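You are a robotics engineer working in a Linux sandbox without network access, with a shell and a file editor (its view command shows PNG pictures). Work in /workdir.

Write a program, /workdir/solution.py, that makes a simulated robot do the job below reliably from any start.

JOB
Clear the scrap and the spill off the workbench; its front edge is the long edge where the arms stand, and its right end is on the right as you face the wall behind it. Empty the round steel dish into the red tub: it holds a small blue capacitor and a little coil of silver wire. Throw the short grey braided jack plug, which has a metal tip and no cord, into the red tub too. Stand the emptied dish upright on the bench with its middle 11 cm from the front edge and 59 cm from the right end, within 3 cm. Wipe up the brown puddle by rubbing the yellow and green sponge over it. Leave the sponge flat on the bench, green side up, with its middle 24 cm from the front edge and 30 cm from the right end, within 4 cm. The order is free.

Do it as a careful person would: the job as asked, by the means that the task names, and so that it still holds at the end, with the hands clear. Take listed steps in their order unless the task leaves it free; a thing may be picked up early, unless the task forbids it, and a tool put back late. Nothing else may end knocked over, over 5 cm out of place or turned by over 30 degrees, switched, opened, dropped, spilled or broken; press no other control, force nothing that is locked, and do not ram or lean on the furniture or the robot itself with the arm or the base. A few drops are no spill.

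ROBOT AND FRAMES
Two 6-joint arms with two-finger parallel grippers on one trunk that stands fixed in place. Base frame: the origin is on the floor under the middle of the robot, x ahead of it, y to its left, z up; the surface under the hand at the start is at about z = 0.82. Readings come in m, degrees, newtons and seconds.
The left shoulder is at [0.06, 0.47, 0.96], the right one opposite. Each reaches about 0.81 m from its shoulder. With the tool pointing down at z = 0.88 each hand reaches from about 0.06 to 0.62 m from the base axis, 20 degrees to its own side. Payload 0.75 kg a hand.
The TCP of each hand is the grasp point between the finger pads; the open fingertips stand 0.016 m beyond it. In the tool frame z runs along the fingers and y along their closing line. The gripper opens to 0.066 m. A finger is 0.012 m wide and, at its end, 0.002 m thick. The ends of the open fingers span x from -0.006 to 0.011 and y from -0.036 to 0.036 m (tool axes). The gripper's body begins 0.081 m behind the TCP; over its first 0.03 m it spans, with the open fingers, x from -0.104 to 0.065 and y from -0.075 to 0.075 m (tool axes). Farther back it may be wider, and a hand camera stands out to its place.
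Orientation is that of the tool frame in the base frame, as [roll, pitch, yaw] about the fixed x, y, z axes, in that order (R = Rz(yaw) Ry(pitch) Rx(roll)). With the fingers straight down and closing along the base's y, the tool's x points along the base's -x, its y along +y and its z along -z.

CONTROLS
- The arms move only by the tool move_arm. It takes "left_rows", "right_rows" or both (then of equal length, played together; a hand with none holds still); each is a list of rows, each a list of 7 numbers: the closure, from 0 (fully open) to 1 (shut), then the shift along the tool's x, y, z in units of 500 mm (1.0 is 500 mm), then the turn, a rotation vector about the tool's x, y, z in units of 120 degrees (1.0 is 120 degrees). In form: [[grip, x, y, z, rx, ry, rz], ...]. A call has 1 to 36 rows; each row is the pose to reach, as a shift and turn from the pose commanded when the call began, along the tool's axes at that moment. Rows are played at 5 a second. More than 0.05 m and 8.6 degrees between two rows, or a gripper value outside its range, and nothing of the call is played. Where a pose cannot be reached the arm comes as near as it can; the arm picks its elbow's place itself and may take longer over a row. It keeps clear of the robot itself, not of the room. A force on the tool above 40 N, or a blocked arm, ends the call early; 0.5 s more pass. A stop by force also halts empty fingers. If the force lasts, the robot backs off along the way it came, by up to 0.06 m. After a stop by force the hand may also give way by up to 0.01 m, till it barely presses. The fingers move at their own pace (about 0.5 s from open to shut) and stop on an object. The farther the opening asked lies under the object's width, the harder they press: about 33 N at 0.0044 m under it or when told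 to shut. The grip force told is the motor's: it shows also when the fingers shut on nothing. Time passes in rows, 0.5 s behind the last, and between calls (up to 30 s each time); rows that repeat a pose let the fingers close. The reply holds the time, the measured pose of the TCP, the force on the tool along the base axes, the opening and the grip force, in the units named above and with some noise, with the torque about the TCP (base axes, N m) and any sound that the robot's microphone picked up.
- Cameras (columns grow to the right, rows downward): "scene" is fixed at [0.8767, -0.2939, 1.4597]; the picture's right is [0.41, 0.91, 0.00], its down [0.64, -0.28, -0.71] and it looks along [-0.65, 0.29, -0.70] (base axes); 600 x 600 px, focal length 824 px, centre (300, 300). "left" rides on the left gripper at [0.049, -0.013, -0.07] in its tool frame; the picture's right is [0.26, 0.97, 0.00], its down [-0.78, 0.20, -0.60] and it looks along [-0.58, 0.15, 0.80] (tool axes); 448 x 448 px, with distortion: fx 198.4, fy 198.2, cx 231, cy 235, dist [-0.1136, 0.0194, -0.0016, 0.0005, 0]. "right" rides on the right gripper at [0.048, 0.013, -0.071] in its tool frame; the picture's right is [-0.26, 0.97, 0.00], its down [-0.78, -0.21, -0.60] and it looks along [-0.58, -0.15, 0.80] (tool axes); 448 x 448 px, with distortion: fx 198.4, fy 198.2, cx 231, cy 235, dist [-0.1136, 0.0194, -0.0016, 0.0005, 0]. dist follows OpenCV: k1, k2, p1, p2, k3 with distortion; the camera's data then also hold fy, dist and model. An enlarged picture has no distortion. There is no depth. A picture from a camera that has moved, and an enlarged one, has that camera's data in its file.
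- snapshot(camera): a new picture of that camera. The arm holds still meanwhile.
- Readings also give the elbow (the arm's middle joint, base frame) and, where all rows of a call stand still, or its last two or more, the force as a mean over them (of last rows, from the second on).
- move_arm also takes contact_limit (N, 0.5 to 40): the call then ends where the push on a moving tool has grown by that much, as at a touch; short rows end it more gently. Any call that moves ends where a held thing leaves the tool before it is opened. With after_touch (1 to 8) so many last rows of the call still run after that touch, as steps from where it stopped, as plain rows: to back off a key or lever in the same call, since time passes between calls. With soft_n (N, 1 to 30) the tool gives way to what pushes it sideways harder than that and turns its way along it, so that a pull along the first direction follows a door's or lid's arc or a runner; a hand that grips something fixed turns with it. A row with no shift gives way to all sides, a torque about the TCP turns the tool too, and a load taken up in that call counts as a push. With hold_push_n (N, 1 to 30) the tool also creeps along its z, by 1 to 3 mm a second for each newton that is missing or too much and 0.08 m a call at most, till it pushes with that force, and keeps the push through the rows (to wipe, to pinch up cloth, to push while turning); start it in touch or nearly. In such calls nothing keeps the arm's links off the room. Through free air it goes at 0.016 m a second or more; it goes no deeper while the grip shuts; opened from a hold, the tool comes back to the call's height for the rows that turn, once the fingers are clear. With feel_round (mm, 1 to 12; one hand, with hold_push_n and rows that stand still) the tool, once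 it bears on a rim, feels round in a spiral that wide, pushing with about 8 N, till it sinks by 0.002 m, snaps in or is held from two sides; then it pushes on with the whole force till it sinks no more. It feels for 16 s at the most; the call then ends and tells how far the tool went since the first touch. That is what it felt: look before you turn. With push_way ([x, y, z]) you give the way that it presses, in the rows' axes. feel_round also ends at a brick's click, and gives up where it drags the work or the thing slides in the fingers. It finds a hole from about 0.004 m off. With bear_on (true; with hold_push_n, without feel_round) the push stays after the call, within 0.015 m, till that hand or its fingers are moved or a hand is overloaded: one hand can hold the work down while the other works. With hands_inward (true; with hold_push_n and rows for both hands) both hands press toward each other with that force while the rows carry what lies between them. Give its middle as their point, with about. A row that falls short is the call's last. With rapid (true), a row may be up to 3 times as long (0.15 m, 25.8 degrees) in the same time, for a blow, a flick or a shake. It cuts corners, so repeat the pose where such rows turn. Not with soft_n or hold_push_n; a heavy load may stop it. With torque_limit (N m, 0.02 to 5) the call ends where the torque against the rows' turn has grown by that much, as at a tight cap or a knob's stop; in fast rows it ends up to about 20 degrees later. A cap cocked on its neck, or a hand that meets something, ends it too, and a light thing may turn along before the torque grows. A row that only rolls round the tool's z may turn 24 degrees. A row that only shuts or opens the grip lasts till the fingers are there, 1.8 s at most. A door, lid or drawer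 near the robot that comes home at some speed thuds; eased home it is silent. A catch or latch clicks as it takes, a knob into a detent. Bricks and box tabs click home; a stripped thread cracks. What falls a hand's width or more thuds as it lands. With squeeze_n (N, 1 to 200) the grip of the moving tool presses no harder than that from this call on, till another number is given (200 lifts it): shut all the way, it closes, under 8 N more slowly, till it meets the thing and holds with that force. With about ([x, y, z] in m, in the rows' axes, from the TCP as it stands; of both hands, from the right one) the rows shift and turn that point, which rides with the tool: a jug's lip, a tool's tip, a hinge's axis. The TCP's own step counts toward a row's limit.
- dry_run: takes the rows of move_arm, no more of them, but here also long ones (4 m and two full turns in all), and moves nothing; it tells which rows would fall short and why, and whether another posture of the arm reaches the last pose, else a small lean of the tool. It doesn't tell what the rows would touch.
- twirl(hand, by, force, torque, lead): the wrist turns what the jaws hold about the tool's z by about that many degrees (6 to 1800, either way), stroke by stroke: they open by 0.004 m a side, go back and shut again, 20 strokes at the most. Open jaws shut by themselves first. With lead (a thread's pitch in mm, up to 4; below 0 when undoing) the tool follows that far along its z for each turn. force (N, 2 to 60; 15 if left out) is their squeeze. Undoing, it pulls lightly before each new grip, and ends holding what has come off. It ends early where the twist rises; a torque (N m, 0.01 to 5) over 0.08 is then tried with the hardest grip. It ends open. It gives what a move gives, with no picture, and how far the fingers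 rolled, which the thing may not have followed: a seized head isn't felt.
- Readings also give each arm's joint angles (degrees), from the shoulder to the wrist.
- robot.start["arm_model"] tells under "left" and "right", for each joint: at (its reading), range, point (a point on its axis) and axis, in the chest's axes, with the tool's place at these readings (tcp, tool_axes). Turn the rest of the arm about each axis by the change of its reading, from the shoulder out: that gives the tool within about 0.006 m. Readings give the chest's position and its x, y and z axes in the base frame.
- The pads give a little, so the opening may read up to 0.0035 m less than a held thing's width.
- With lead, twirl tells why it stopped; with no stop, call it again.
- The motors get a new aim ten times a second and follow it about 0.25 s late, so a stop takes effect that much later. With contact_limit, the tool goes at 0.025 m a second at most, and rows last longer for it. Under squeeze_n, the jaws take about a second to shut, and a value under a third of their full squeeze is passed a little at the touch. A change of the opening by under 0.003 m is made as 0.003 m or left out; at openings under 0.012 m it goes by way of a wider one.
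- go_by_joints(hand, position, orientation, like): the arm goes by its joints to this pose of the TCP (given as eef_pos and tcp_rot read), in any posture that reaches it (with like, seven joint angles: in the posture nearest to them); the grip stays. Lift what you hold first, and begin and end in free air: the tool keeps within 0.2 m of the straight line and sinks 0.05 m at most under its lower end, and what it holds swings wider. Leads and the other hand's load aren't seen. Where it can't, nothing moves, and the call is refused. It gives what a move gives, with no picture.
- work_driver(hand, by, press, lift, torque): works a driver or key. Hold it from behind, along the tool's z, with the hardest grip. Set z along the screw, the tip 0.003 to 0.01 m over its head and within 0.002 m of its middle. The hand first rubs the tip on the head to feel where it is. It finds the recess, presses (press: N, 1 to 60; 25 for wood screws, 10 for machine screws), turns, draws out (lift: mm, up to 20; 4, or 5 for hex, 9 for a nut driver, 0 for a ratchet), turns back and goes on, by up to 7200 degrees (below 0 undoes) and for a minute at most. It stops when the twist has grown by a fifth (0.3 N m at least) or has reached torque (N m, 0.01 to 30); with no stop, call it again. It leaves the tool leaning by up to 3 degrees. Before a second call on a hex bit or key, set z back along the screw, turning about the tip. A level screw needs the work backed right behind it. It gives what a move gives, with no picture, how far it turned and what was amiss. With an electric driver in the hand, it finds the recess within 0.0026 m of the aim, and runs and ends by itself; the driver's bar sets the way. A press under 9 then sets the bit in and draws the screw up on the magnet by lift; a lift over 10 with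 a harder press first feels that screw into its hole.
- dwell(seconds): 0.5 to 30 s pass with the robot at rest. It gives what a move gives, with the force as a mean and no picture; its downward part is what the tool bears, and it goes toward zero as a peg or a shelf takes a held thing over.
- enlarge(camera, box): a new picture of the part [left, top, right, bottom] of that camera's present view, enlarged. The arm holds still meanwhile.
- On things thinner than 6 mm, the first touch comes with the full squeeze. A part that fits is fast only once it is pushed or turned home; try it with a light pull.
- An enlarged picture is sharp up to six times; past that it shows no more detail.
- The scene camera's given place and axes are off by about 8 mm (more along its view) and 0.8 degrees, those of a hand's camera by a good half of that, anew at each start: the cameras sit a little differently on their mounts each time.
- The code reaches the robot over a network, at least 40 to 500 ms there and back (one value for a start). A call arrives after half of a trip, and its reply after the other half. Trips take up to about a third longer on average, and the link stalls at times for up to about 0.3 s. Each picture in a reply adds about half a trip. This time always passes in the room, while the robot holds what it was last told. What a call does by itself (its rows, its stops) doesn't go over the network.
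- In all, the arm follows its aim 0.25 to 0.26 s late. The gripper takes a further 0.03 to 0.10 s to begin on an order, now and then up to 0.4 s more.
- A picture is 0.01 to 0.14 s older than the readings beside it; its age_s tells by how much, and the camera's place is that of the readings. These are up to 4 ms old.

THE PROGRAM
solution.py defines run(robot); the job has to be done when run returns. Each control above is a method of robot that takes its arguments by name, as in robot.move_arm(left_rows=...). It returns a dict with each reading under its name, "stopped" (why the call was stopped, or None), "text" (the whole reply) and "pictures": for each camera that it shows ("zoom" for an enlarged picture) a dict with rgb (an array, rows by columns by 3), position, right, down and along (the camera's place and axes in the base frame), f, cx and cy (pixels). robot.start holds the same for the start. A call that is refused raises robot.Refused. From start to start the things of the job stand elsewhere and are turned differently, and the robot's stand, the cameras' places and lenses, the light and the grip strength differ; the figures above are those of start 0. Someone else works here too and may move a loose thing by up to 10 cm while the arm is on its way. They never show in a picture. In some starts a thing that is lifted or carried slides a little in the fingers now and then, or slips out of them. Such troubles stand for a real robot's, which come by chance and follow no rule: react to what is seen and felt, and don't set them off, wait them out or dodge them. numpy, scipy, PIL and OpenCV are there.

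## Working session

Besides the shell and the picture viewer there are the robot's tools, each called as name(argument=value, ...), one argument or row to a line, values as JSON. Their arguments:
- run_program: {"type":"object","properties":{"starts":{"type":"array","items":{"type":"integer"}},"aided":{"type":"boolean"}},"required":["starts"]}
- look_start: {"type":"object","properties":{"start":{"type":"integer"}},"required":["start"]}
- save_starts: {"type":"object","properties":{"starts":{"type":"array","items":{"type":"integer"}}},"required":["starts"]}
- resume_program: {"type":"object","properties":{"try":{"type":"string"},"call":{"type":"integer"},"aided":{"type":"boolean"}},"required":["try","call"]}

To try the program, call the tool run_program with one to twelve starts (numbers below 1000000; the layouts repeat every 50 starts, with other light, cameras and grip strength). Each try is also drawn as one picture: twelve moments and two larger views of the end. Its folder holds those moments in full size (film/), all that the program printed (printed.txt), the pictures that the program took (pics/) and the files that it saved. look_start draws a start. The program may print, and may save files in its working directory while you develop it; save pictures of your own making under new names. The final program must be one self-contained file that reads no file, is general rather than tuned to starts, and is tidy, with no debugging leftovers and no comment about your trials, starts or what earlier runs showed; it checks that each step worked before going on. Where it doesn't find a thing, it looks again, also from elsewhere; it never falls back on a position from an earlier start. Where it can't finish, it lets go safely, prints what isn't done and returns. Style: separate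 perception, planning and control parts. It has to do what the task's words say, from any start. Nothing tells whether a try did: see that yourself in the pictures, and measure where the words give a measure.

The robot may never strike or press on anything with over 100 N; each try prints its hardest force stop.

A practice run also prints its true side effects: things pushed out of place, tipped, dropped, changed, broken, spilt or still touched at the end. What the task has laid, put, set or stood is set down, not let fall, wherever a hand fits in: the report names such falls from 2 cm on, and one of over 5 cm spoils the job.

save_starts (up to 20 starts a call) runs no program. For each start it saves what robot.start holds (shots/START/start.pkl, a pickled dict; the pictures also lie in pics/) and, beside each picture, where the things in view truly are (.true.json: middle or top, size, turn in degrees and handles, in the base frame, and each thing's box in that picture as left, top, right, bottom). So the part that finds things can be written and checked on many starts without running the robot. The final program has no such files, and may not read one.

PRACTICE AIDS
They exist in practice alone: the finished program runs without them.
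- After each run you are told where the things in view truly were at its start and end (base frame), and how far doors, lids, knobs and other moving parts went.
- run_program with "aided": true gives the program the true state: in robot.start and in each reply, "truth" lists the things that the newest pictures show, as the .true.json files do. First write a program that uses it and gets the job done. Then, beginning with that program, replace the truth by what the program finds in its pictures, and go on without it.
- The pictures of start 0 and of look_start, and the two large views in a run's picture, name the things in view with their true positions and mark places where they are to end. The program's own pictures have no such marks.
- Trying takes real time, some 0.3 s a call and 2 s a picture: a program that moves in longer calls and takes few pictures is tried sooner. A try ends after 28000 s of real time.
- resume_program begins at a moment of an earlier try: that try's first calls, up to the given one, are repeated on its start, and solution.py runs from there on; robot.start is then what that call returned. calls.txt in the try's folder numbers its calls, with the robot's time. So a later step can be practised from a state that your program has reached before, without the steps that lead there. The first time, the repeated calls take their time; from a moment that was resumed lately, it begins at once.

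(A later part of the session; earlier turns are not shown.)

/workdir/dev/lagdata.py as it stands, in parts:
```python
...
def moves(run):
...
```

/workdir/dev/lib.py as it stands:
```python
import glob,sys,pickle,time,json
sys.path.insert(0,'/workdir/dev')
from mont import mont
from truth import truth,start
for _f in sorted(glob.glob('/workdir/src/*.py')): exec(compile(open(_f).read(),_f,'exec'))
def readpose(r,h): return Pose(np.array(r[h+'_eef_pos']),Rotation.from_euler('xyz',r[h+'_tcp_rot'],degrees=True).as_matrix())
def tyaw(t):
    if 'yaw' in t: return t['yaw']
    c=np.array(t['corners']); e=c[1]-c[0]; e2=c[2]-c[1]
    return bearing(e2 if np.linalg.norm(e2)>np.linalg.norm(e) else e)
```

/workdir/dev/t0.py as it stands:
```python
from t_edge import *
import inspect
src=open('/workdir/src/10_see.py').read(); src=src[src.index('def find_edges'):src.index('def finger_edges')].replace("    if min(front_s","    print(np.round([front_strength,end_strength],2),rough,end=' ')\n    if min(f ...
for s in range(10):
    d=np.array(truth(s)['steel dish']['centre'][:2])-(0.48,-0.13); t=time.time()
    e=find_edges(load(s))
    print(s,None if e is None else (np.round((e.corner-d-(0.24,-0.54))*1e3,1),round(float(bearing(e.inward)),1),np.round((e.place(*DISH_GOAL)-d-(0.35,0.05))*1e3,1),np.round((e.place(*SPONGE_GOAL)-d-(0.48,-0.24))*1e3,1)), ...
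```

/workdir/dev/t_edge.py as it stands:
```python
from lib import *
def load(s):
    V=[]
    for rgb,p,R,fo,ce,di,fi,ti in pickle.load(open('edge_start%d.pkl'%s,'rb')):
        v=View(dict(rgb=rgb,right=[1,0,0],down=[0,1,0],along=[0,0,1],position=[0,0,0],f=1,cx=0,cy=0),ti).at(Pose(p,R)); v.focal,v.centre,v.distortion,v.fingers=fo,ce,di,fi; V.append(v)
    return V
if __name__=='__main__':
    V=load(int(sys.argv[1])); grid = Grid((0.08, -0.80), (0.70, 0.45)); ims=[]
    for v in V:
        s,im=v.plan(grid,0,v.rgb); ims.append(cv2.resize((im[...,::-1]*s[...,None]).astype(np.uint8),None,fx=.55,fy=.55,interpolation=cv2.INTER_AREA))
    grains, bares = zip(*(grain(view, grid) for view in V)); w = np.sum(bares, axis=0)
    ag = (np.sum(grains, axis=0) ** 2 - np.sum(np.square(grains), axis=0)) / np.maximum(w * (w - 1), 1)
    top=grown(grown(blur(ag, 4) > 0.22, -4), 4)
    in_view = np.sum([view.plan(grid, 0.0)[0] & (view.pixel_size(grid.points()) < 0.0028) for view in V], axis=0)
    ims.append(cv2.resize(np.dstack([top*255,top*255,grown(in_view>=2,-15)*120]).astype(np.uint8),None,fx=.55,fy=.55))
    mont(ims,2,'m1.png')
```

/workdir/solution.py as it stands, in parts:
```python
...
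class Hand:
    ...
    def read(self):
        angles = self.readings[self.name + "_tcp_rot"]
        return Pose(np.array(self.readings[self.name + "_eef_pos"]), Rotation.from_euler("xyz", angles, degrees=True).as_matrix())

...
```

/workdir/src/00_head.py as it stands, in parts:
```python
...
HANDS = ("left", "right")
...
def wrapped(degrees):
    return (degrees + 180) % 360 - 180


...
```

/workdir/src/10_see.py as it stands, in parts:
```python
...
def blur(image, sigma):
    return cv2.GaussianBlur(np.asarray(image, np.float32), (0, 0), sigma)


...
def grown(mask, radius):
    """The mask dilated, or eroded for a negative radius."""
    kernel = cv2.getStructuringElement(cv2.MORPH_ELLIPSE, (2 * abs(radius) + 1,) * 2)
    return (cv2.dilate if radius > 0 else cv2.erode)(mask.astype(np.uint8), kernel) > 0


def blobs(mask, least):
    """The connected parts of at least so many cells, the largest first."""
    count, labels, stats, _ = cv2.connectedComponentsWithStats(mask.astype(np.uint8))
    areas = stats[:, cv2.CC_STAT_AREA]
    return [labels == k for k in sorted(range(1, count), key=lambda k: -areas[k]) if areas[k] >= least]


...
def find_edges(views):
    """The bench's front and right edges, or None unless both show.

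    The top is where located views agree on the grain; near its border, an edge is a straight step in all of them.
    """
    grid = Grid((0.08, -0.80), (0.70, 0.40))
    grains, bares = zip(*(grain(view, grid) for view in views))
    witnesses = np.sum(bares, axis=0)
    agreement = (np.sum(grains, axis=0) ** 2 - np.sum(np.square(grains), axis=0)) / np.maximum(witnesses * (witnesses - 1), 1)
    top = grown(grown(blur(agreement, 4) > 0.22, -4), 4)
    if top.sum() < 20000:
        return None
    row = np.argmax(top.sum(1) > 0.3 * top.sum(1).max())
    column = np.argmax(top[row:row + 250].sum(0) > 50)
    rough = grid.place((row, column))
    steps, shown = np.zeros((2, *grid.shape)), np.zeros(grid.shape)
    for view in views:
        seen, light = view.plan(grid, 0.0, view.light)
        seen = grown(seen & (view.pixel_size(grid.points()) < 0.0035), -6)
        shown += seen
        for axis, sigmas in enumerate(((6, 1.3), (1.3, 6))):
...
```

```bash
cd /workdir && python - <<'E'
p='src/10_see.py'; s=open(p).read()
s=s.replace("""    top = grown(grown(blur(agreement, 4) > 0.22, -4), 4)
    if top.sum() < 20000:
        return None
""","""    top = np.any(blobs(grown(grown(blur(agreement, 4) > 0.22, -4), 4), 1500), axis=0)
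    if top.sum() < 20000:
        return None
""")
open(p,'w').write(s)
E
cd dev; python t0.py | sed 's/array//g'
```

```text
[0.45 0.33] [ 0.243 -0.548] 0 (([ 6.1, -1.2]), 0.1, ([ 5.1, -1. ]), ([ 5.6, -0.8])) 6.2
[0.45 0.36] [ 0.245 -0.492] 1 (([ 7. , -1.5]), 0.3, ([ 3.9, -0.9]), ([ 5.4, -0.3])) 16.4
[0.41 0.41] [ 0.24  -0.447] 2 (([ 0., -5.]), 0.0, ([ 0., -5.]), ([ 0., -5.])) 14.9
[0.41 0.23] [ 0.241 -0.541] 3 (([3., 5.]), 0.0, ([3., 5.]), ([3., 5.])) 7.1
[0.59 0.42] [ 0.294 -0.49 ] 4 (([1.3, 0.2]), -0.1, ([ 2.4, -0. ]), ([ 1.9, -0.2])) 7.0
[0.69 0.33] [ 0.202 -0.445] 5 (([2., 1.]), 0.0, ([2., 1.]), ([2., 1.])) 8.2
[0.57 0.38] [ 0.298 -0.444] 6 (([ 6.6, -1.2]), 0.4, ([ 2.5, -0.5]), ([4.5, 0.5])) 7.1
[0.39 0.29] [ 0.238 -0.492] 7 (([0.7, 1.3]), -0.2, ([2.8, 1. ]), ([1.7, 0.5])) 11.6
[0.46 0.46] [ 0.241 -0.497] 8 (([ 5., -1.]), 0.0, ([ 5., -1.]), ([ 5., -1.])) 21.0
[0.6  0.33] [ 0.29  -0.544] 9 (([5.3, 2.7]), 0.2, ([3.2, 3. ]), ([4.2, 3.5])) 8.6
```

```bash
cd /workdir; cat runs/012_start3/notes.txt | cut -c1-200; tail -30 runs/012_start3/printed.txt
```

```text
  1   0.9     moved right Pose([ 0.2893 -0.2054  1.139 ] yaw 0.1 tilt 0.5) err [ 0.3 -0.2  0. ] [ 0.  -0.1 -0. ] F [1.8, 0.9, 1.7] w 0.0659
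  2   2.5     moved right Pose([ 0.33 -0.16  1.06] yaw 0.0 tilt 0.0) err [-1.7 -0.8 -4.1] [-0.6  0.6  0.1] F [0, 0.2, 4.4] w 0.0659
  4   5.4     moved right Pose([ 0.36 -0.33  1.1 ] yaw 0.0 tilt 0.0) err [-0.4  0.5 -1.9] [ 0.5  0.4 -0. ] F [13.7, 7, 7.5] w 0.0659
  6   7.6     moved right Pose([ 0.31 -0.44  1.11] yaw 0.0 tilt 0.0) err [-2.1 -0.5  0.8] [ 0.3 -0.  -0.3] F [11.4, 3.2, 6] w 0.0659
  8   9.6     moved left Pose([0.36 0.03 1.04] yaw 0.0 tilt 0.0) err [ 0.6  1.2 -5.2] [ 1.   0.7 -0.1] F [-15.5, 21.1, -11.2] w 0.0659
 10  13.0     moved left Pose([0.38 0.3  1.04] yaw 0.0 tilt 0.0) err [ 0.  -2.  -4.7] [-1.2  0.3  0.2] F [13.9, -7.9, 5.2] w 0.0659
 11  13.0 route 0.8612 1.08
 12  17.1     moved left Pose([0.27 0.42 1.08] yaw 0.0 tilt 0.0) err [-0.4  3.3 -4.5] [-0.3  0.  -0.2] F [10.8, -3.5, 5.7] w 0.0659
 13  17.1 find_edges [ 0.2324 -0.5402] -1.039
 14  17.1 plan_pinches left 0.2491 Pose([0.    0.    0.015] yaw -180.0 tilt 0.0)
 14  17.1 route 0.2207 1.075
 16  57.0     moved left Pose([0.4774 0.1534 0.875 ] yaw 18.1 tilt 0.0) err [-2.7 -1.9 -6.6] [0.  0.6 0.1] F [-19.8, 15.2, -1.9] w 0.0259
 17  57.0   look left 63 Pose([0.474  0.1505 0.8666] yaw 18.2 tilt 0.9) [-1.9 -1.9 -2.4] [-1.7 -2.3  1.2]
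 17  57.0 find plug Thing(0.4764 0.1534 -160.8) true [[0.474, 0.151, 0.824], 19, 0]
 18  60.5     moved left Pose([0.4764 0.1534 0.847 ] yaw 19.2 tilt 0.0) err [-1.2  1.4 -8.5] [0.5 0.7 0.3] F [5.7, -4.4, 4.2] w 0.0259
 19  60.5   look left 77 Pose([0.4755 0.1548 0.8385] yaw 19.5 tilt 0.9) [-1.6 -1.8 -2.4] [-1.7 -2.3  1.1]
 19  60.5 find plug None true [[0.474, 0.151, 0.824], 19, 0]
 20  63.2     moved left Pose([0.4764 0.1534 0.835 ] yaw 19.2 tilt 0.0) err [-0.5 -0.9  1.2] [-0.   0.3  0.3] F [3.5, -2.7, 1.1] w 0.0259
 21  63.2   look left 71 Pose([0.4759 0.1525 0.8359] yaw 19.5 tilt 0.3) [-1.7 -1.8 -2.7] [-1.6 -2.3  1.2]
 22  66.4 grip left [0] 0.0064 31.5
 23  68.3     moved left Pose([0.4751 0.1516 0.8608] yaw 19.4 tilt 0.3) err [ -1.6   1.4 -11.6] [ 0.5  0.7 -0. ] F [-3.4, 2, -8.7] w 0.0064
 24  68.3   look left 75 Pose([0.4734 0.1528 0.8499] yaw 19.4 tilt 1.0) [-1.8 -2.  -2. ] [-1.7 -2.4  1.1]
 24  68.3      held? dish [[0.48, -0.13, 0.834], -90, 0] cap [[0.497, -0.124, 0.83], -90, 0] coil [[0.465, -0.13, 0.827], -90, 0] plug [[0.472, 0.15, 0.838], 19, 3]
 24  68.3 plan_drop 1.413 Pose([0.4875 0.0568 0.8721] yaw -44.0 tilt 20.0)
 24  68.3 route 0.441 0.9166
 25  74.9     moved left Pose([0.4875 0.0568 0.9166] yaw -44.0 tilt 20.0) err [ 0.3  0.7 -0.9] [0.  0.1 0.4] F [-1.1, 0.1, -5.5] w 0.0064
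 26  74.9   look left 74 Pose([0.4864 0.0599 0.9178] yaw -43.7 tilt 20.0) [-3.2  0.4  0.1] [-2.1 -2.1  1.1]
 26  74.9      held? dish [[0.48, -0.13, 0.834], -90, 0] cap [[0.497, -0.124, 0.83], -90, 0] coil [[0.465, -0.13, 0.827], -90, 0] plug [[0.489, 0.05, 0.907], -44, 20]
 26  74.9 find tub Thing(0.4904 0.0541 103.8) true [[0.487, 0.05, 0.847], -165, 0]
 26  74.9 plan_drop 1.437 Pose([0.4889 0.0555 0.8721] yaw -44.0 tilt 20.0)
 27  79.1     moved left Pose([0.4889 0.0555 0.8721] yaw -44.0 tilt 20.0) err [ 1.3 -1.2  3.9] [ 0.3 -0.5 -0.6] F [2.7, -3.7, 5.9] w 0.0064
 28  81.7 grip left [0.02] 0.0202 0.1
 29  83.7     moved left Pose([0.4889 0.0555 0.9166] yaw -44.0 tilt 20.0) err [-0.6  1.5 -5.9] [ 0.   0.5 -0.2] F [-3, 1.8, -9.1] w 0.0202
 30  84.9     moved left Pose([0.4889 0.0555 0.9466] yaw -44.0 tilt 20.0) err [-0.4  2.5  0.5] [-0. -0.  0.] F [-2.6, 2.3, -9.3] w 0.0659
 31  84.9   look left 67 Pose([0.4883 0.0575 0.9471] yaw -44.0 tilt 20.1) [-3.5 -0.1  0.1] [-2.1 -2.1  1.1]
 32  84.9 route 0.5442 1.08
 34  95.4     moved left Pose([0.27 0.42 1.08] yaw 0.0 tilt 0.0) err [-5.1  0.3  5.4] [-1.4 -1.1  0.2] F [9.7, -3, 6] w 0.0659
 35  95.4 find dish Thing(0.4834 -0.1256 0.0) true [[0.48, -0.13, 0.834], -90, 0]
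 35  95.4 find tub Thing(0.4889 0.0554 14.6) true [[0.487, 0.05, 0.847], -166, 0]
 35  95.4 find sponge Thing(0.3018 -0.2052 26.9) true [[0.299, -0.21, 0.836], None, None]
 36  95.4 find_capacitor Thing(0.5033 -0.1246 60.8)
 36  95.4 plan_dish_grasp right 1.504 Pose([-0.0018  0.0375  0.0262] yaw 0.0 tilt 42.0)
 36  95.4 route 0.3046 1.11
 38 108.2     moved right Pose([ 0.4816 -0.0881  0.8962] yaw 0.0 tilt 42.0) err [ 1.4  1.4 -8. ] [-0.5  0.2 -0.1] F [-10.7, -15.5, 1.1] w 0.0221
 39 108.2   look right 57 Pose([ 0.4859 -0.0876  0.8862] yaw -0.3 tilt 42.0) [ 2.2  3.3 -3.2] [-0.1 -0.1 -0.7]
 39 108.2 find dish Thing(0.4819 -0.1250 0.0) true [[0.48, -0.13, 0.834], -90, 0]
 40 111.4     moved right Pose([ 0.4801 -0.0875  0.8722] yaw 0.0 tilt 42.0) err [ 2.5  1.6 -6.7] [-0.8  0.2  0.1] F [3.3, 3.3, 5.2] w 0.0221
 41 112.5     moved right Pose([ 0.4801 -0.0875  0.8722] yaw 0.0 tilt 42.0) err [ -0.8  -1.  -13. ] [-1.   0.7  0.1] F [11.2, 13.6, -4.3] w 0.0221
 42 113.9     moved right Pose([ 0.4801 -0.0875  0.8722] yaw 0.0 tilt 42.0) err [-2.5 -3.  -4.5] [-0.6  0.5 -0.1] F [12.9, 15.6, -4.3] w 0.0221
 43 113.9   look right 86 Pose([ 0.4773 -0.0908  0.8679] yaw -0.0 tilt 41.5) [ 1.9  3.  -3. ] [-0.1 -0.1 -0.6]
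 43 113.9 find dish Thing(0.4817 -0.1250 0.0) true [[0.48, -0.13, 0.834], -90, 0]
 44 117.8     moved right Pose([ 0.4799 -0.0875  0.8462] yaw 0.0 tilt 42.0) err [-2.2 -1.2 -2.3] [-0.2  0.2 -0. ] F [-1.8, -2.8, 3.8] w 0.0221
 45 118.8     moved right Pose([ 0.4799 -0.0875  0.8462] yaw 0.0 tilt 42.0) err [-1.   0.5 -0.7] [-0.1  0.1  0.3] F [-10.8, -14.1, 2.1] w 0.0221
 46 118.8   look right 77 Pose([ 0.4791 -0.0869  0.8456] yaw 0.3 tilt 41.8) [ 2.1  3.1 -2.8] [-0.1 -0.  -0.6]
 47 121.9 grip right [0] 0.0051 31
 48 121.9   look right 67 Pose([ 0.4801 -0.0863  0.8462] yaw 0.4 tilt 41.9) [ 2.1  3.  -2.8] [-0.2  0.  -0.6]
 48 121.9      held? dish [[0.481, -0.126, 0.835], -89, 1] cap [[0.498, -0.122, 0.83], -89, 1] coil [[0.466, -0.128, 0.827], -90, 1] plug [[0.498, 0.042, 0.826], -44, 0]
 49 125.1     moved right Pose([ 0.4801 -0.0863  0.8662] yaw 0.4 tilt 41.9) err [-1.7 -2.1 -4.6] [-0.1  0.6 -0.7] F [-1.1, -2.3, -9.1] w 0.0038
 50 125.1   look right 63 Pose([ 0.4785 -0.0882  0.8615] yaw -0.3 tilt 41.3) [ 2.2  3.2 -2.9] [-0.2 -0.  -0.7]
 50 125.1      held? dish [[0.48, -0.127, 0.844], -88, 11] cap [[0.497, -0.121, 0.842], -88, 11] coil [[0.466, -0.127, 0.836], -88, 11] plug [[0.498, 0.042, 0.826], -44, 0]
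 50 125.1 route 0.4431 0.9215
 52 135.7     moved right Pose([0.417  0.1056 0.9162] yaw 40.8 tilt 42.0) err [-3.3  0.9 -1.9] [-0.6 -0.2  0.3] F [2.9, 4.7, 5.5] w 0.0038
 53 135.7   look right 55 Pose([0.4143 0.1063 0.9135] yaw 41.3 tilt 41.8) [ 2.8  3.  -3.7] [-0.1  0.1 -0.5]
 53 135.7      held? dish [[0.438, 0.079, 0.896], -46, 11] cap [[0.447, 0.094, 0.893], -46, 11] coil [[0.428, 0.068, 0.887], -46, 11] plug [[0.498, 0.042, 0.826], -44, 0]
 53 135.7 find tub None true [[0.487, 0.05, 0.847], -166, 0]
 56 146.9     moved right Pose([0.4914 0.0749 0.9648] yaw -56.5 tilt 75.0) err [0.1 1.8 9.6] [ 0.9 -0.1 -0. ] F [4, 3.4, 5.1] w 0.0035
 57 148.5     moved right Pose([0.4986 0.064  0.9641] yaw -79.0 tilt 82.8) err [-0.  -0.4 -0.2] [ 0.4  0.2 -0.3] F [1.3, 2, 3.4] w 0.0035
 60 148.5   look right 50 Pose([0.4975 0.0664 0.9687] yaw -79.7 tilt 83.0) [1.7 5.8 1.1] [-0.2  0.5 -0.2]
 60 148.5      held? dish [[0.475, 0.076, 0.937], 168, 106] cap [[0.483, 0.032, 0.83], 176, 111] coil [[0.503, 0.089, 0.825], 127, 180] plug [[0.492, 0.041, 0.826], -96, 45]
 61 153.4     moved right Pose([0.5057 0.0534 0.9612] yaw -95.7 tilt 90.6) err [-2.4  0.1 -3.2] [-0.2  0.6 -0. ] F [-0.3, 1.5, 4.6] w 0.0035
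 64 153.4   look right 45 Pose([0.5037 0.0536 0.9583] yaw -95.2 tilt 90.4) [2.1 5.9 1.3] [-0.2  0.6 -0.1]
 64 153.4      held? dish [[0.479, 0.066, 0.932], 158, 116] cap [[0.483, 0.032, 0.83], 176, 111] coil [[0.503, 0.089, 0.825], 127, 180] plug [[0.492, 0.041, 0.826], -96, 45]
 65 158.3     moved right Pose([0.5123 0.0434 0.9562] yaw -106.5 tilt 98.5) err [ 0.7 -0.7 -2. ] [-0.3  0.3 -0.2] F [-17.2, -11.9, 5.6] w 0.0035
 68 158.3   look right 41 Pose([0.5131 0.0417 0.9551] yaw -106.2 tilt 98.2) [2.2 4.9 2.2] [-0.1  0.5 -0.1]
 68 158.3      held? dish [[0.487, 0.059, 0.934], 151, 125] cap [[0.483, 0.032, 0.83], 176, 111] coil [[0.503, 0.089, 0.825], 127, 180] plug [[0.492, 0.041, 0.826], -96, 45]
 69 163.1     moved right Pose([0.5184 0.0342 0.971 ] yaw -113.4 tilt 106.2) err [ 1.1 -2.   1. ] [ 0.5  0.4 -0.1] F [-4.7, -2.5, 4.5] w 0.0035
 72 163.1   look right 48 Pose([0.5198 0.0318 0.9722] yaw -113.8 tilt 106.7) [2.6 4.4 2.4] [-0.1  0.5 -0. ]
 72 163.1      held? dish [[0.492, 0.052, 0.958], 146, 136] cap [[0.483, 0.032, 0.83], 176, 111] coil [[0.503, 0.089, 0.825], 127, 180] plug [[0.492, 0.041, 0.826], -96, 45]
 74 175.4     moved right Pose([0.4094 0.0923 0.9162] yaw 50.8 tilt 42.0) err [-1.   0.6  0.1] [ 0.2 -0.3  0.3] F [11.7, 20.2, -0.2] w 0.0035
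 75 175.4   look right 58 Pose([0.4088 0.0915 0.9101] yaw 50.6 tilt 42.5) [ 3.   2.9 -3.8] [-0.1  0.2 -0.5]
 75 175.4      held? dish [[0.438, 0.07, 0.895], -32, 11] cap [[0.483, 0.032, 0.83], 176, 110] coil [[0.503, 0.089, 0.825], 127, 180] plug [[0.492, 0.041, 0.826], -96, 45]
 75 175.4 route 0.5906 0.9462
 77 184.0     moved right Pose([0.3173 0.0363 0.8662] yaw -255.0 tilt 42.0) err [ 1.3 -0.8  0.8] [ 0.  -0.3 -0. ] F [2.6, 4.1, 4.8] w 0.0035
 78 184.0   look right 60 Pose([0.3194 0.0351 0.8676] yaw -255.0 tilt 41.9) [ 3.8  2.6 -3.2] [-0.2  0.3 -0.5]
 78 184.0      held? dish [[0.349, 0.046, 0.85], 23, 12] cap [[0.483, 0.032, 0.83], 176, 109] coil [[0.503, 0.089, 0.825], 127, 180] plug [[0.492, 0.041, 0.826], -96, 45]
 79 187.5     moved right Pose([0.3173 0.0363 0.8462] yaw -255.0 tilt 42.0) err [1.4 1.5 6.2] [ 0.7 -0.6 -0.3] F [1.1, -1.9, 9.9] w 0.0035
 80 188.7     moved right Pose([0.3173 0.0363 0.8462] yaw -255.0 tilt 42.0) err [0.9 2.4 4.3] [ 0.9 -0.6 -0. ] F [-11.7, -12.8, 11.4] w 0.0038
 81 189.9     moved right Pose([0.3173 0.0363 0.8462] yaw -255.0 tilt 42.0) err [0.9 2.4 3.6] [ 0.6 -0.5  0.3] F [-8.2, -7.8, 11] w 0.0038
 82 189.9   look right 92 Pose([0.318  0.0389 0.8498] yaw -254.6 tilt 42.6) [ 3.6  2.8 -3.2] [-0.1  0.3 -0.5]
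 82 189.9      held? dish [[0.348, 0.05, 0.837], 23, 6] cap [[0.483, 0.032, 0.83], 176, 109] coil [[0.503, 0.089, 0.825], 127, 180] plug [[0.492, 0.041, 0.826], -96, 45]
 83 193.1 grip right [0.022] 0.0218 0.1
 84 195.7     moved right Pose([0.3184 0.0391 0.9003] yaw -254.5 tilt 42.6) err [ -2.2  -6.6 -15.5] [ 0.8 -0.5  0. ] F [-1.7, -1.8, -8.6] w 0.0218
 85 195.7   look right 63 Pose([0.3164 0.0327 0.8849] yaw -254.4 tilt 43.2) [ 3.8  3.  -3.1] [-0.2  0.4 -0.4]
 85 195.7 find dish Thing(0.3506 0.0537 0.0) true [[0.348, 0.05, 0.834], 23, 0]
 86 195.7 route 0.3043 1.1
 88 207.3     moved right Pose([ 0.27 -0.42  1.1 ] yaw 0.0 tilt 0.0) err [-3.2 -4.1  5.1] [ 1.3 -0.8 -0.6] F [-5.8, -0.1, -10] w 0.0659
 89 207.3 find dish Thing(0.3527 0.0543 0.0) true [[0.348, 0.05, 0.834], 23, 0]
 89 207.3 find tub Thing(0.4890 0.0551 14.8) true [[0.487, 0.05, 0.847], -165, 0]
 89 207.3 find sponge Thing(0.3018 -0.2052 26.9) true [[0.299, -0.21, 0.836], None, None]
 89 207.3 plan_straddle 0 right
 89 207.3 route 0.3501 1.105
 90 214.0     moved right Pose([ 0.3053 -0.2122  0.9075] yaw 26.9 tilt 12.0) err [-0.8  1.5  0.4] [-0.5 -0.3  0.1] F [-10.4, -10.3, 0.5] w 0.0659
 91 214.0   look right 64 Pose([ 0.3006 -0.2105  0.9101] yaw 26.9 tilt 11.2) [-0.2  3.2 -0.9] [-0.3  0.1 -0.6]
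 91 214.0 find sponge Thing(0.3011 -0.2056 27.2) true [[0.299, -0.21, 0.836], None, None]
 92 218.3     moved right Pose([ 0.3046 -0.2126  0.8805] yaw 27.2 tilt 12.0) err [-1.8  2.2 -0.4] [ 0.3 -0.1  0.6] F [1.6, 2.7, 6.3] w 0.0659
 94 224.7     moved right Pose([ 0.2974 -0.1985  0.845 ] yaw 27.2 tilt 0.0) err [-0.2  1.  -0.7] [ 0.  -0.1  0. ] F [3.1, 2.5, 6.4] w 0.0659
 95 224.7   look right 85 Pose([ 0.2969 -0.199   0.8436] yaw 27.4 tilt 0.5) [-0.5  1.7 -1.6] [-0.3 -0.3 -0.4]
 96 228.1 grip right [0.042] 0.0429 6.5
 97 229.7     moved right Pose([ 0.2956 -0.1991  0.8571] yaw 27.5 tilt 0.3) err [1.5 1.5 2.2] [ 0.4 -0.3 -0.1] F [-2.9, -1.5, -9.2] w 0.0426
 97 229.7 plan_wipe 0 Pose([ 0.384 -0.136  0.82 ] yaw 45.0 tilt 180.0) 96
 97 229.7 route 0.1483 0.8593
 98 236.2     moved right Pose([ 0.3839 -0.136   0.8571] yaw 45.3 tilt 0.3) err [0.  1.2 1.7] [ 0.1 -0.2 -0.2] F [-14.6, -12.2, 0.4] w 0.0426
 99 236.2   look right 80 Pose([ 0.3854 -0.1349  0.8592] yaw 44.9 tilt 0.3) [ 0.9  1.7 -1.2] [-0.2  0.  -0.6]
104 262.3     moved right Pose([ 0.3799 -0.132   0.8381] yaw 45.3 tilt 0.3) err [-7.4  6.3  0.4] [0.2 0.3 0.7] F [9.9, 14.9, 1.9] w 0.0429
105 264.1     moved right Pose([ 0.3839 -0.136   0.8601] yaw 45.3 tilt 0.3) err [ 2.4 -4.3 -4.3] [-0.8  0.7 -0.3] F [-2.3, -1.5, -9.6] w 0.0426
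105 264.1 plan_sponge_rest -0.5409 Thing(0.4778 -0.2446 0.0) [-0.068 -0.     0.   ]
105 264.1 route 0.143 0.8571
106 267.4     moved right Pose([ 0.4777 -0.2446  0.8571] yaw 0.3 tilt 0.3) err [ 1.5 -2.1  1.6] [ 0.3 -0.1 -0.2] F [-17, -7, -0.8] w 0.0426
107 267.4   look right 68 Pose([ 0.478  -0.2448  0.8592] yaw 0.0 tilt 0.4) [-0.2  3.6 -0.7] [-0.2  0.1 -0.6]
108 270.7     moved right Pose([ 0.4777 -0.2446  0.8421] yaw 0.3 tilt 0.3) err [ 0.5 -0.7  1.2] [ 0.4 -0.2 -0.3] F [3.6, 2.2, 6.4] w 0.0429
109 273.1 grip right [0.066] 0.0659 0.1
110 277.5     moved right Pose([ 0.4098 -0.2451  0.8429] yaw -0.1 tilt 0.6) err [-0.2 -1.8 -3.1] [-0.7  0.  -0. ] F [15.2, 8.1, -4.3] w 0.0659
111 279.7     moved right Pose([ 0.4096 -0.2469  0.8898] yaw -0.1 tilt 0.5) err [ 0.1 -0.1  1.3] [-0.  -0.  -0.1] F [-1, -1.8, -10.1] w 0.0659
112 279.7   look right 73 Pose([ 0.4097 -0.2468  0.8909] yaw -0.2 tilt 0.5) [-0.2  3.8 -0.9] [-0.2  0.1 -0.6]
112 279.7 find sponge Thing(0.4762 -0.2455 1.3) true [[0.475, -0.25, 0.836], None, None]
112 279.7 route 0.2838 0.95
113 285.5     moved right Pose([ 0.3814 -0.0847  0.95  ] yaw 0.0 tilt 0.0) err [-0.6 -1.4  1.1] [ 0.  -0.3  0.1] F [-14.4, -17.6, -4.7] w 0.0659
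114 285.5   look right 65 Pose([ 0.3812 -0.086   0.9509] yaw 0.2 tilt 0.4) [ 0.2  3.9 -1.1] [-0.4  0.1 -0.5]
114 285.5 route 0.5235 1.1
116 294.9     moved right Pose([ 0.27 -0.42  1.1 ] yaw 0.0 tilt 0.0) err [-2.1 -0.9  2.3] [ 0.8 -0.5 -0. ] F [1.7, 1.6, -5.5] w 0.0659
```

```bash
cd /workdir/dev; cat lagdata.py; ls -t | head -20; grep -h STOP ../runs/*/notes.txt | cut -c1-420 | sort | uniq -c | sort -rn | head -12
```

```text
from lib import *
def moves(run):
    L=pickle.load(open(run+'/log.pkl','rb')); st=L[0][3]
    arms={h:Arm(st['arm_model'][h],np.array(st['chest position'])) for h in HANDS}
    cmd={h:readpose(st,h) for h in HANDS}; meas=dict(cmd); out=[]
    for name,n,kw,r in L:
        if name!='move_arm': continue
        for h in HANDS:
            rows=kw.get(h+'_rows')
            if not rows: continue
            rows=np.array(rows); P=Pose.stack([cmd[h]]+[cmd[h]@Pose(x[1:4]*0.5,turn(x[4:],120)) for x in rows])
            m=readpose(r,h)
            out.append(dict(n=n,h=h,q=arms[h].joints(P),m=arms[h].joints(m),m0=arms[h].joints(meas[h]),stop=r['stopped'],dp=m.p-P.p[-1],F=r[h+'_force'],ja=r[h+'_joint angles'],z=m.p[2]))
            cmd[h]=m if r['stopped'] else P[-1]; meas[h]=m
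    return out
if __name__=='__main__':
    np.set_printoptions(precision=2,suppress=True,linewidth=200,floatmode='fixed')
    for o in moves('/workdir/runs/'+sys.argv[1]):
        if o['h']==sys.argv[2] and int(sys.argv[3])<=o['n']<=int(sys.argv[4]):
            q=o['q']; print(o['n'],len(q)-1,'lead',wrapped(q[-1]-o['m']),'lastdq',wrapped(q[-1]-q[-2])[:3],'moved',wrapped(o['m']-o['m0'])[:3],'q',o['m'][1:3].round(),'STOP' if o['stop'] else '')
m1.png
t1.py
t0.py
t_edge.py
edge_start9.pkl
edge_start4.pkl
edge_start3.pkl
edge_start8.pkl
edge_start2.pkl
edge_start7.pkl
edge_start1.pkl
edge_start6.pkl
edge_start0.pkl
edge_start5.pkl
held_fit2.py
held_fit.py
held.pkl
held_data.py
hist.py
      1 160 324.1 STOP stopped in row 2 (right hand): the held thing left the tool; the commanded pose is now the measured one
      1 141 288.4 STOP stopped in row 2 (right hand): the held thing left the tool; the commanded pose is now the measured one
      1 135 249.9 STOP stopped in row 3 (right hand): the held thing left the tool; the commanded pose is now the measured one
      1 112 217.2 STOP stopped in row 3 (right hand): the held thing left the tool; the commanded pose is now the measured one
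      1 104 225.4 STOP stopped in row 12 (right hand): the held thing left the tool; the commanded pose is now the measured one
      1 103 222.4 STOP stopped in row 2 (right hand): the held thing left the tool; the commanded pose is now the measured one
      1 102 233.2 STOP stopped in row 13 (right hand): the held thing left the tool; the commanded pose is now the measured one
      1 101 223.4 STOP stopped in row 20 (right hand): the force on the tool passed its limit at 40 N (the readings are from after the stop); the commanded pose is now the measured one
      1 101 218.7 STOP stopped in row 5 (right hand): the held thing left the tool; the commanded pose is now the measured one
      1  98 214.4 STOP stopped in row 2 (right hand): the held thing left the tool; the commanded pose is now the measured one
      1  97 234.3 STOP stopped in row 2 (right hand): the held thing left the tool; the commanded pose is now the measured one
      1  97 214.7 STOP stopped in row 1 (right hand): the held thing left the tool; the commanded pose is now the measured one
```

```bash
cd /workdir/dev; cat > t1.py <<'E'
from lagdata import *
np.set_printoptions(precision=2,suppress=True,linewidth=200)
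R=[]
for run in sorted(glob.glob('/workdir/runs/01[12]_*')):
    M=moves(run)
    for h in HANDS:
        rows=[]; stopped=False; hist=[]
        for o in M:
            if o['h']!=h: continue
            if o['stop']: break
            hist+=list(o['q'][1:]); q=np.array(hist)
            # direction: play operator
            lead=np.zeros(6); P=np.array([.15,1.05,.6,.2,.25,.15])*1.3
            for k in range(1,len(q)): lead=np.clip(lead+wrapped(q[k]-q[k-1]),-P,P)
            moved=np.abs(wrapped(o['m']-o['m0']))>0.3
            d=np.where((np.abs(lead)>=P*0.999)&moved,np.sign(lead),0)
            m=o['m']; lever=0.306*np.sin(np.radians(m[1]))+0.3*np.sin(np.radians(m[1]+m[2])); l2=0.3*np.sin(np.radians(m[1]+m[2]))
            if o['z']>0.852: rows.append(np.r_[wrapped(o['q'][-1]-m),d,lever,l2,wrapped(o['q'][-1]-o['q'][-2])])
        rows=np.array(rows); out=[]
        for j in range(6):
            r=rows[rows[:,6+j]!=0]
            if len(r)<8: out.append(''); continue
            A=np.c_[r[:,6+j],np.ones(len(r)),r[:,12]-0.45 if j==1 else r[:,13]-0.25][:,:3 if j in(1,2) else 2]
            x=np.linalg.lstsq(A,r[:,j],rcond=None)[0]; out.append(str(x)+'~%.2f'%np.std(A@x-r[:,j]))
        print(run[-6:],h[0],len(rows),*out)
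E
python t1.py
```

```text
start0 l 12  [ 1.07 -0.39 -3.91]~0.28 [  0.27   0.47 -13.3 ]~0.77  [0.03 0.08]~0.54 [-0.   -0.38]~0.48
start0 r 31 [-0.09  0.32]~1.15 [ 1.11 -0.05 -7.9 ]~1.06 [  1.25  -0.06 -34.54]~1.94 [ 0.37 -0.33]~0.89 [0.97 1.  ]~2.14 [0.54 0.36]~1.27
start1 l 36 [ 0.09 -0.23]~0.35 [ 1.19 -0.57 -5.37]~0.48 [ 0.18  0.33 -8.19]~1.05 [0.29 0.26]~0.51 [ 0.2  -0.15]~0.57 [ 0.15 -0.29]~0.40
start1 r 7      
start2 l 4      
start2 r 19 [ 0.36 -0.34]~0.32 [ 1.11 -1.23 -5.61]~0.48 [ 0.65 -0.28 -1.88]~0.69 [0.26 0.85]~0.15 [0.23 0.02]~0.37 [ 0.38 -0.51]~0.31
start3 l 12 [-0.08 -0.28]~0.35 [ 0.92 -0.44 -3.7 ]~0.33 [   0.73    4.56 -105.06]~0.42  [ 0.28 -0.  ]~0.59 [ 0.18 -0.44]~0.38
start3 r 39 [-0.26  0.49]~1.46 [  0.94   0.2  -10.98]~1.11 [  1.73  -1.13 -24.89]~2.12 [ 0.49 -0.4 ]~1.11 [1.18 1.67]~2.47 [0.04 0.94]~1.92
start4 l 36 [ 0.08 -0.16]~0.34 [ 1.21 -0.49 -5.33]~0.26 [ 0.24  0.05 -0.24]~0.60 [0.3  0.36]~0.38 [ 0.27 -0.09]~0.38 [ 0.22 -0.25]~0.40
start4 r 8   [  0.53   1.27 -36.89]~0.45  [0.33 0.05]~0.25 
start5 l 36 [ 0.07 -0.11]~0.27 [ 1.   -0.58 -4.49]~0.28 [ 0.33  0.01 -2.16]~0.57 [0.15 0.08]~0.32 [ 0.28 -0.05]~0.39 [ 0.14 -0.18]~0.38
start5 r 8     [0.13 0.03]~0.19 
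start6 l 38 [ 0.01 -0.21]~0.42 [ 1.22 -0.37 -4.42]~0.27 [ 0.5  -0.33  1.15]~0.42 [0.18 0.34]~0.32 [ 0.22 -0.09]~0.31 [ 0.18 -0.26]~0.44
start6 r 7      
start7 l 40 [ 0.03 -0.13]~0.34 [ 1.17 -0.55 -5.58]~0.21 [ 0.41  0.27 -4.79]~0.40 [0.25 0.07]~0.35 [ 0.25 -0.2 ]~0.33 [ 0.15 -0.18]~0.46
start7 r 7      
start8 l 36 [-0.17 -0.36]~1.05 [ 0.91 -0.1  -5.5 ]~0.43 [ 0.77 -0.33 -1.91]~1.06 [0.36 0.17]~1.31 [0.55 0.13]~1.20 [-0.07 -0.44]~1.72
start8 r 7      
start9 l 3      
start9 r 4      
```

```bash
cd /workdir; for s in 2 6 8; do echo == $s; grep -A12 plan_straddle runs/012_start$s/notes.txt | cut -c1-170; done
```

```text
== 2
 89 202.6 plan_straddle 0 right
 89 202.6 route 0.3501 1.111
 91 211.3     moved right Pose([ 0.3015 -0.1345  0.9075] yaw 18.8 tilt 12.0) err [ 2.6  2.9 -4.3] [-0.3  0.3 -0.4] F [-7.7, -11, 0.1] w 0.0661
 92 211.3   look right 67 Pose([ 0.3025 -0.1272  0.9004] yaw 19.6 tilt 12.8) [-4.3 -2.2 -3.4] [-0.2 -2.7  4.4]
 92 211.3 find sponge Thing(0.2982 -0.1270 19.4) true [[0.299, -0.122, 0.836], None, None]
 93 215.3     moved right Pose([ 0.3008 -0.1344  0.8805] yaw 19.4 tilt 12.0) err [ 2.5  2.8 -4. ] [-0.1  0.1  0.1] F [2.2, 3.8, 6.3] w 0.0661
 95 221.4     moved right Pose([ 0.2955 -0.1194  0.845 ] yaw 19.4 tilt 0.0) err [-1.1 -1.4 -7.2] [-0.8  0.3 -0.1] F [1.8, 1.7, -5.2] w 0.0661
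 96 221.4   look right 22 Pose([ 0.2949 -0.1208  0.8382] yaw 19.8 tilt 1.3) [-3.8 -2.2 -3. ] [ 0.2 -1.9  4.9]
 97 224.2 grip right [0.042] 0.042 0.1
 98 225.7     moved right Pose([ 0.2952 -0.1192  0.8542] yaw 19.7 tilt 1.1) err [-0.3 -1.3 -2.1] [-0.6  0.3  0. ] F [0.8, -0.3, -8.3] w 0.042
 98 225.7 plan_wipe 102.9 Pose([0.344 0.04  0.82 ] yaw -135.0 tilt 180.0) 90
 98 225.7 route 2.654 0.8542
101 241.6     moved right Pose([0.3437 0.0398 0.8542] yaw -134.7 tilt 1.1) err [-1.   0.2 -1.6] [-0.4  0.2  0.1] F [-16.6, -31.5, -2] w 0.042
== 6
 90 221.0 plan_straddle 0 right
 90 221.0 route 0.3501 1.112
 92 230.3     moved right Pose([ 0.3692 -0.1023  0.9075] yaw 2.8 tilt 12.0) err [ 3.   2.1 -5.7] [-0.5  0.1 -0.1] F [-9.5, -12, 0.2] w 0.0661
 93 230.3   look right 73 Pose([ 0.3676 -0.1003  0.9054] yaw -0.1 tilt 11.8) [-1.2  2.1  3.3] [ 4.3  2.1 -4.2]
 93 230.3 find sponge Thing(0.3683 -0.0952 3.0) true [[0.365, -0.094, 0.836], None, None]
 94 234.7     moved right Pose([ 0.3687 -0.1031  0.8805] yaw 3.0 tilt 12.0) err [1.5 4.3 0.9] [ 0.3 -0.1 -0.1] F [3.7, 2.5, 5.3] w 0.0661
 96 241.5     moved right Pose([ 0.3679 -0.0872  0.845 ] yaw 3.0 tilt 0.0) err [-1.3 -1.4 -7. ] [-0.6  0.6 -0.1] F [-0.7, -3.2, 11.4] w 0.0655
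 97 241.5   look right 64 Pose([ 0.3641 -0.0891  0.8349] yaw 2.8 tilt 0.9) [-3.6  1.7  0.2] [ 4.2  2.1 -4.3]
 98 244.9 grip right [0.042] 0.0427 1.5
 99 246.6     moved right Pose([ 0.3633 -0.0859  0.8495] yaw 2.8 tilt 0.5) err [ -2.1  -3.2 -10.6] [-1.2  0.9 -0. ] F [-2.7, -3.2, -7.2] w 0.0425
 99 246.6 plan_wipe inf None None
 99 246.6 Traceback (most recent call last):
  File "solution.py", line 1397, in run
== 8
 88 184.1 plan_straddle 0 right
 88 184.1 route 0.3501 1.11
 90 192.6     moved right Pose([ 0.4055 -0.1916  0.9075] yaw 7.2 tilt 12.0) err [ 0.7  1.5 -9.5] [-0.6  1.   0.2] F [-12.6, -8.8, 0.9] w 0.066
 91 192.6   look right 66 Pose([ 0.4067 -0.1891  0.9005] yaw 5.9 tilt 12.2) [1.1 2.  2.3] [ 2.   0.3 -4.1]
 91 192.6 find sponge Thing(0.4041 -0.1847 7.7) true [[0.4, -0.183, 0.836], None, None]
 92 196.2     moved right Pose([ 0.4052 -0.1925  0.8805] yaw 7.7 tilt 12.0) err [0.5 1.3 0.8] [ 0.3 -0.2  0.1] F [3.3, 1.1, 5] w 0.066
 94 202.4     moved right Pose([ 0.403  -0.1768  0.845 ] yaw 7.7 tilt 0.0) err [-1.2 -1.4 -8.3] [-0.6  0.6  0.1] F [-1.2, -1, 11.3] w 0.0658
 95 202.4   look right 13 Pose([ 0.401  -0.1773  0.8351] yaw 7.7 tilt 0.7) [0.3 2.9 0.7] [ 2.2  0.2 -4.2]
 96 204.9 grip right [0.042] 0.0434 5.3
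 97 206.3     moved right Pose([ 0.4009 -0.177   0.8501] yaw 7.5 tilt 0.7) err [ -1.6  -0.5 -10.7] [-0.7  0.9  0.4] F [-1.9, -0.5, -7.3] w 0.0416
 97 206.3 plan_wipe 0.05764 Pose([ 0.384 -0.092  0.82 ] yaw 45.0 tilt 180.0) 96
 97 206.3 route 0.07759 0.8501
 98 212.6     moved right Pose([ 0.3841 -0.0918  0.8501] yaw 44.8 tilt 0.7) err [0.3 1.4 1.3] [ 0.  -0.4  0.2] F [-12.5, -16, -0.3] w 0.0416
```

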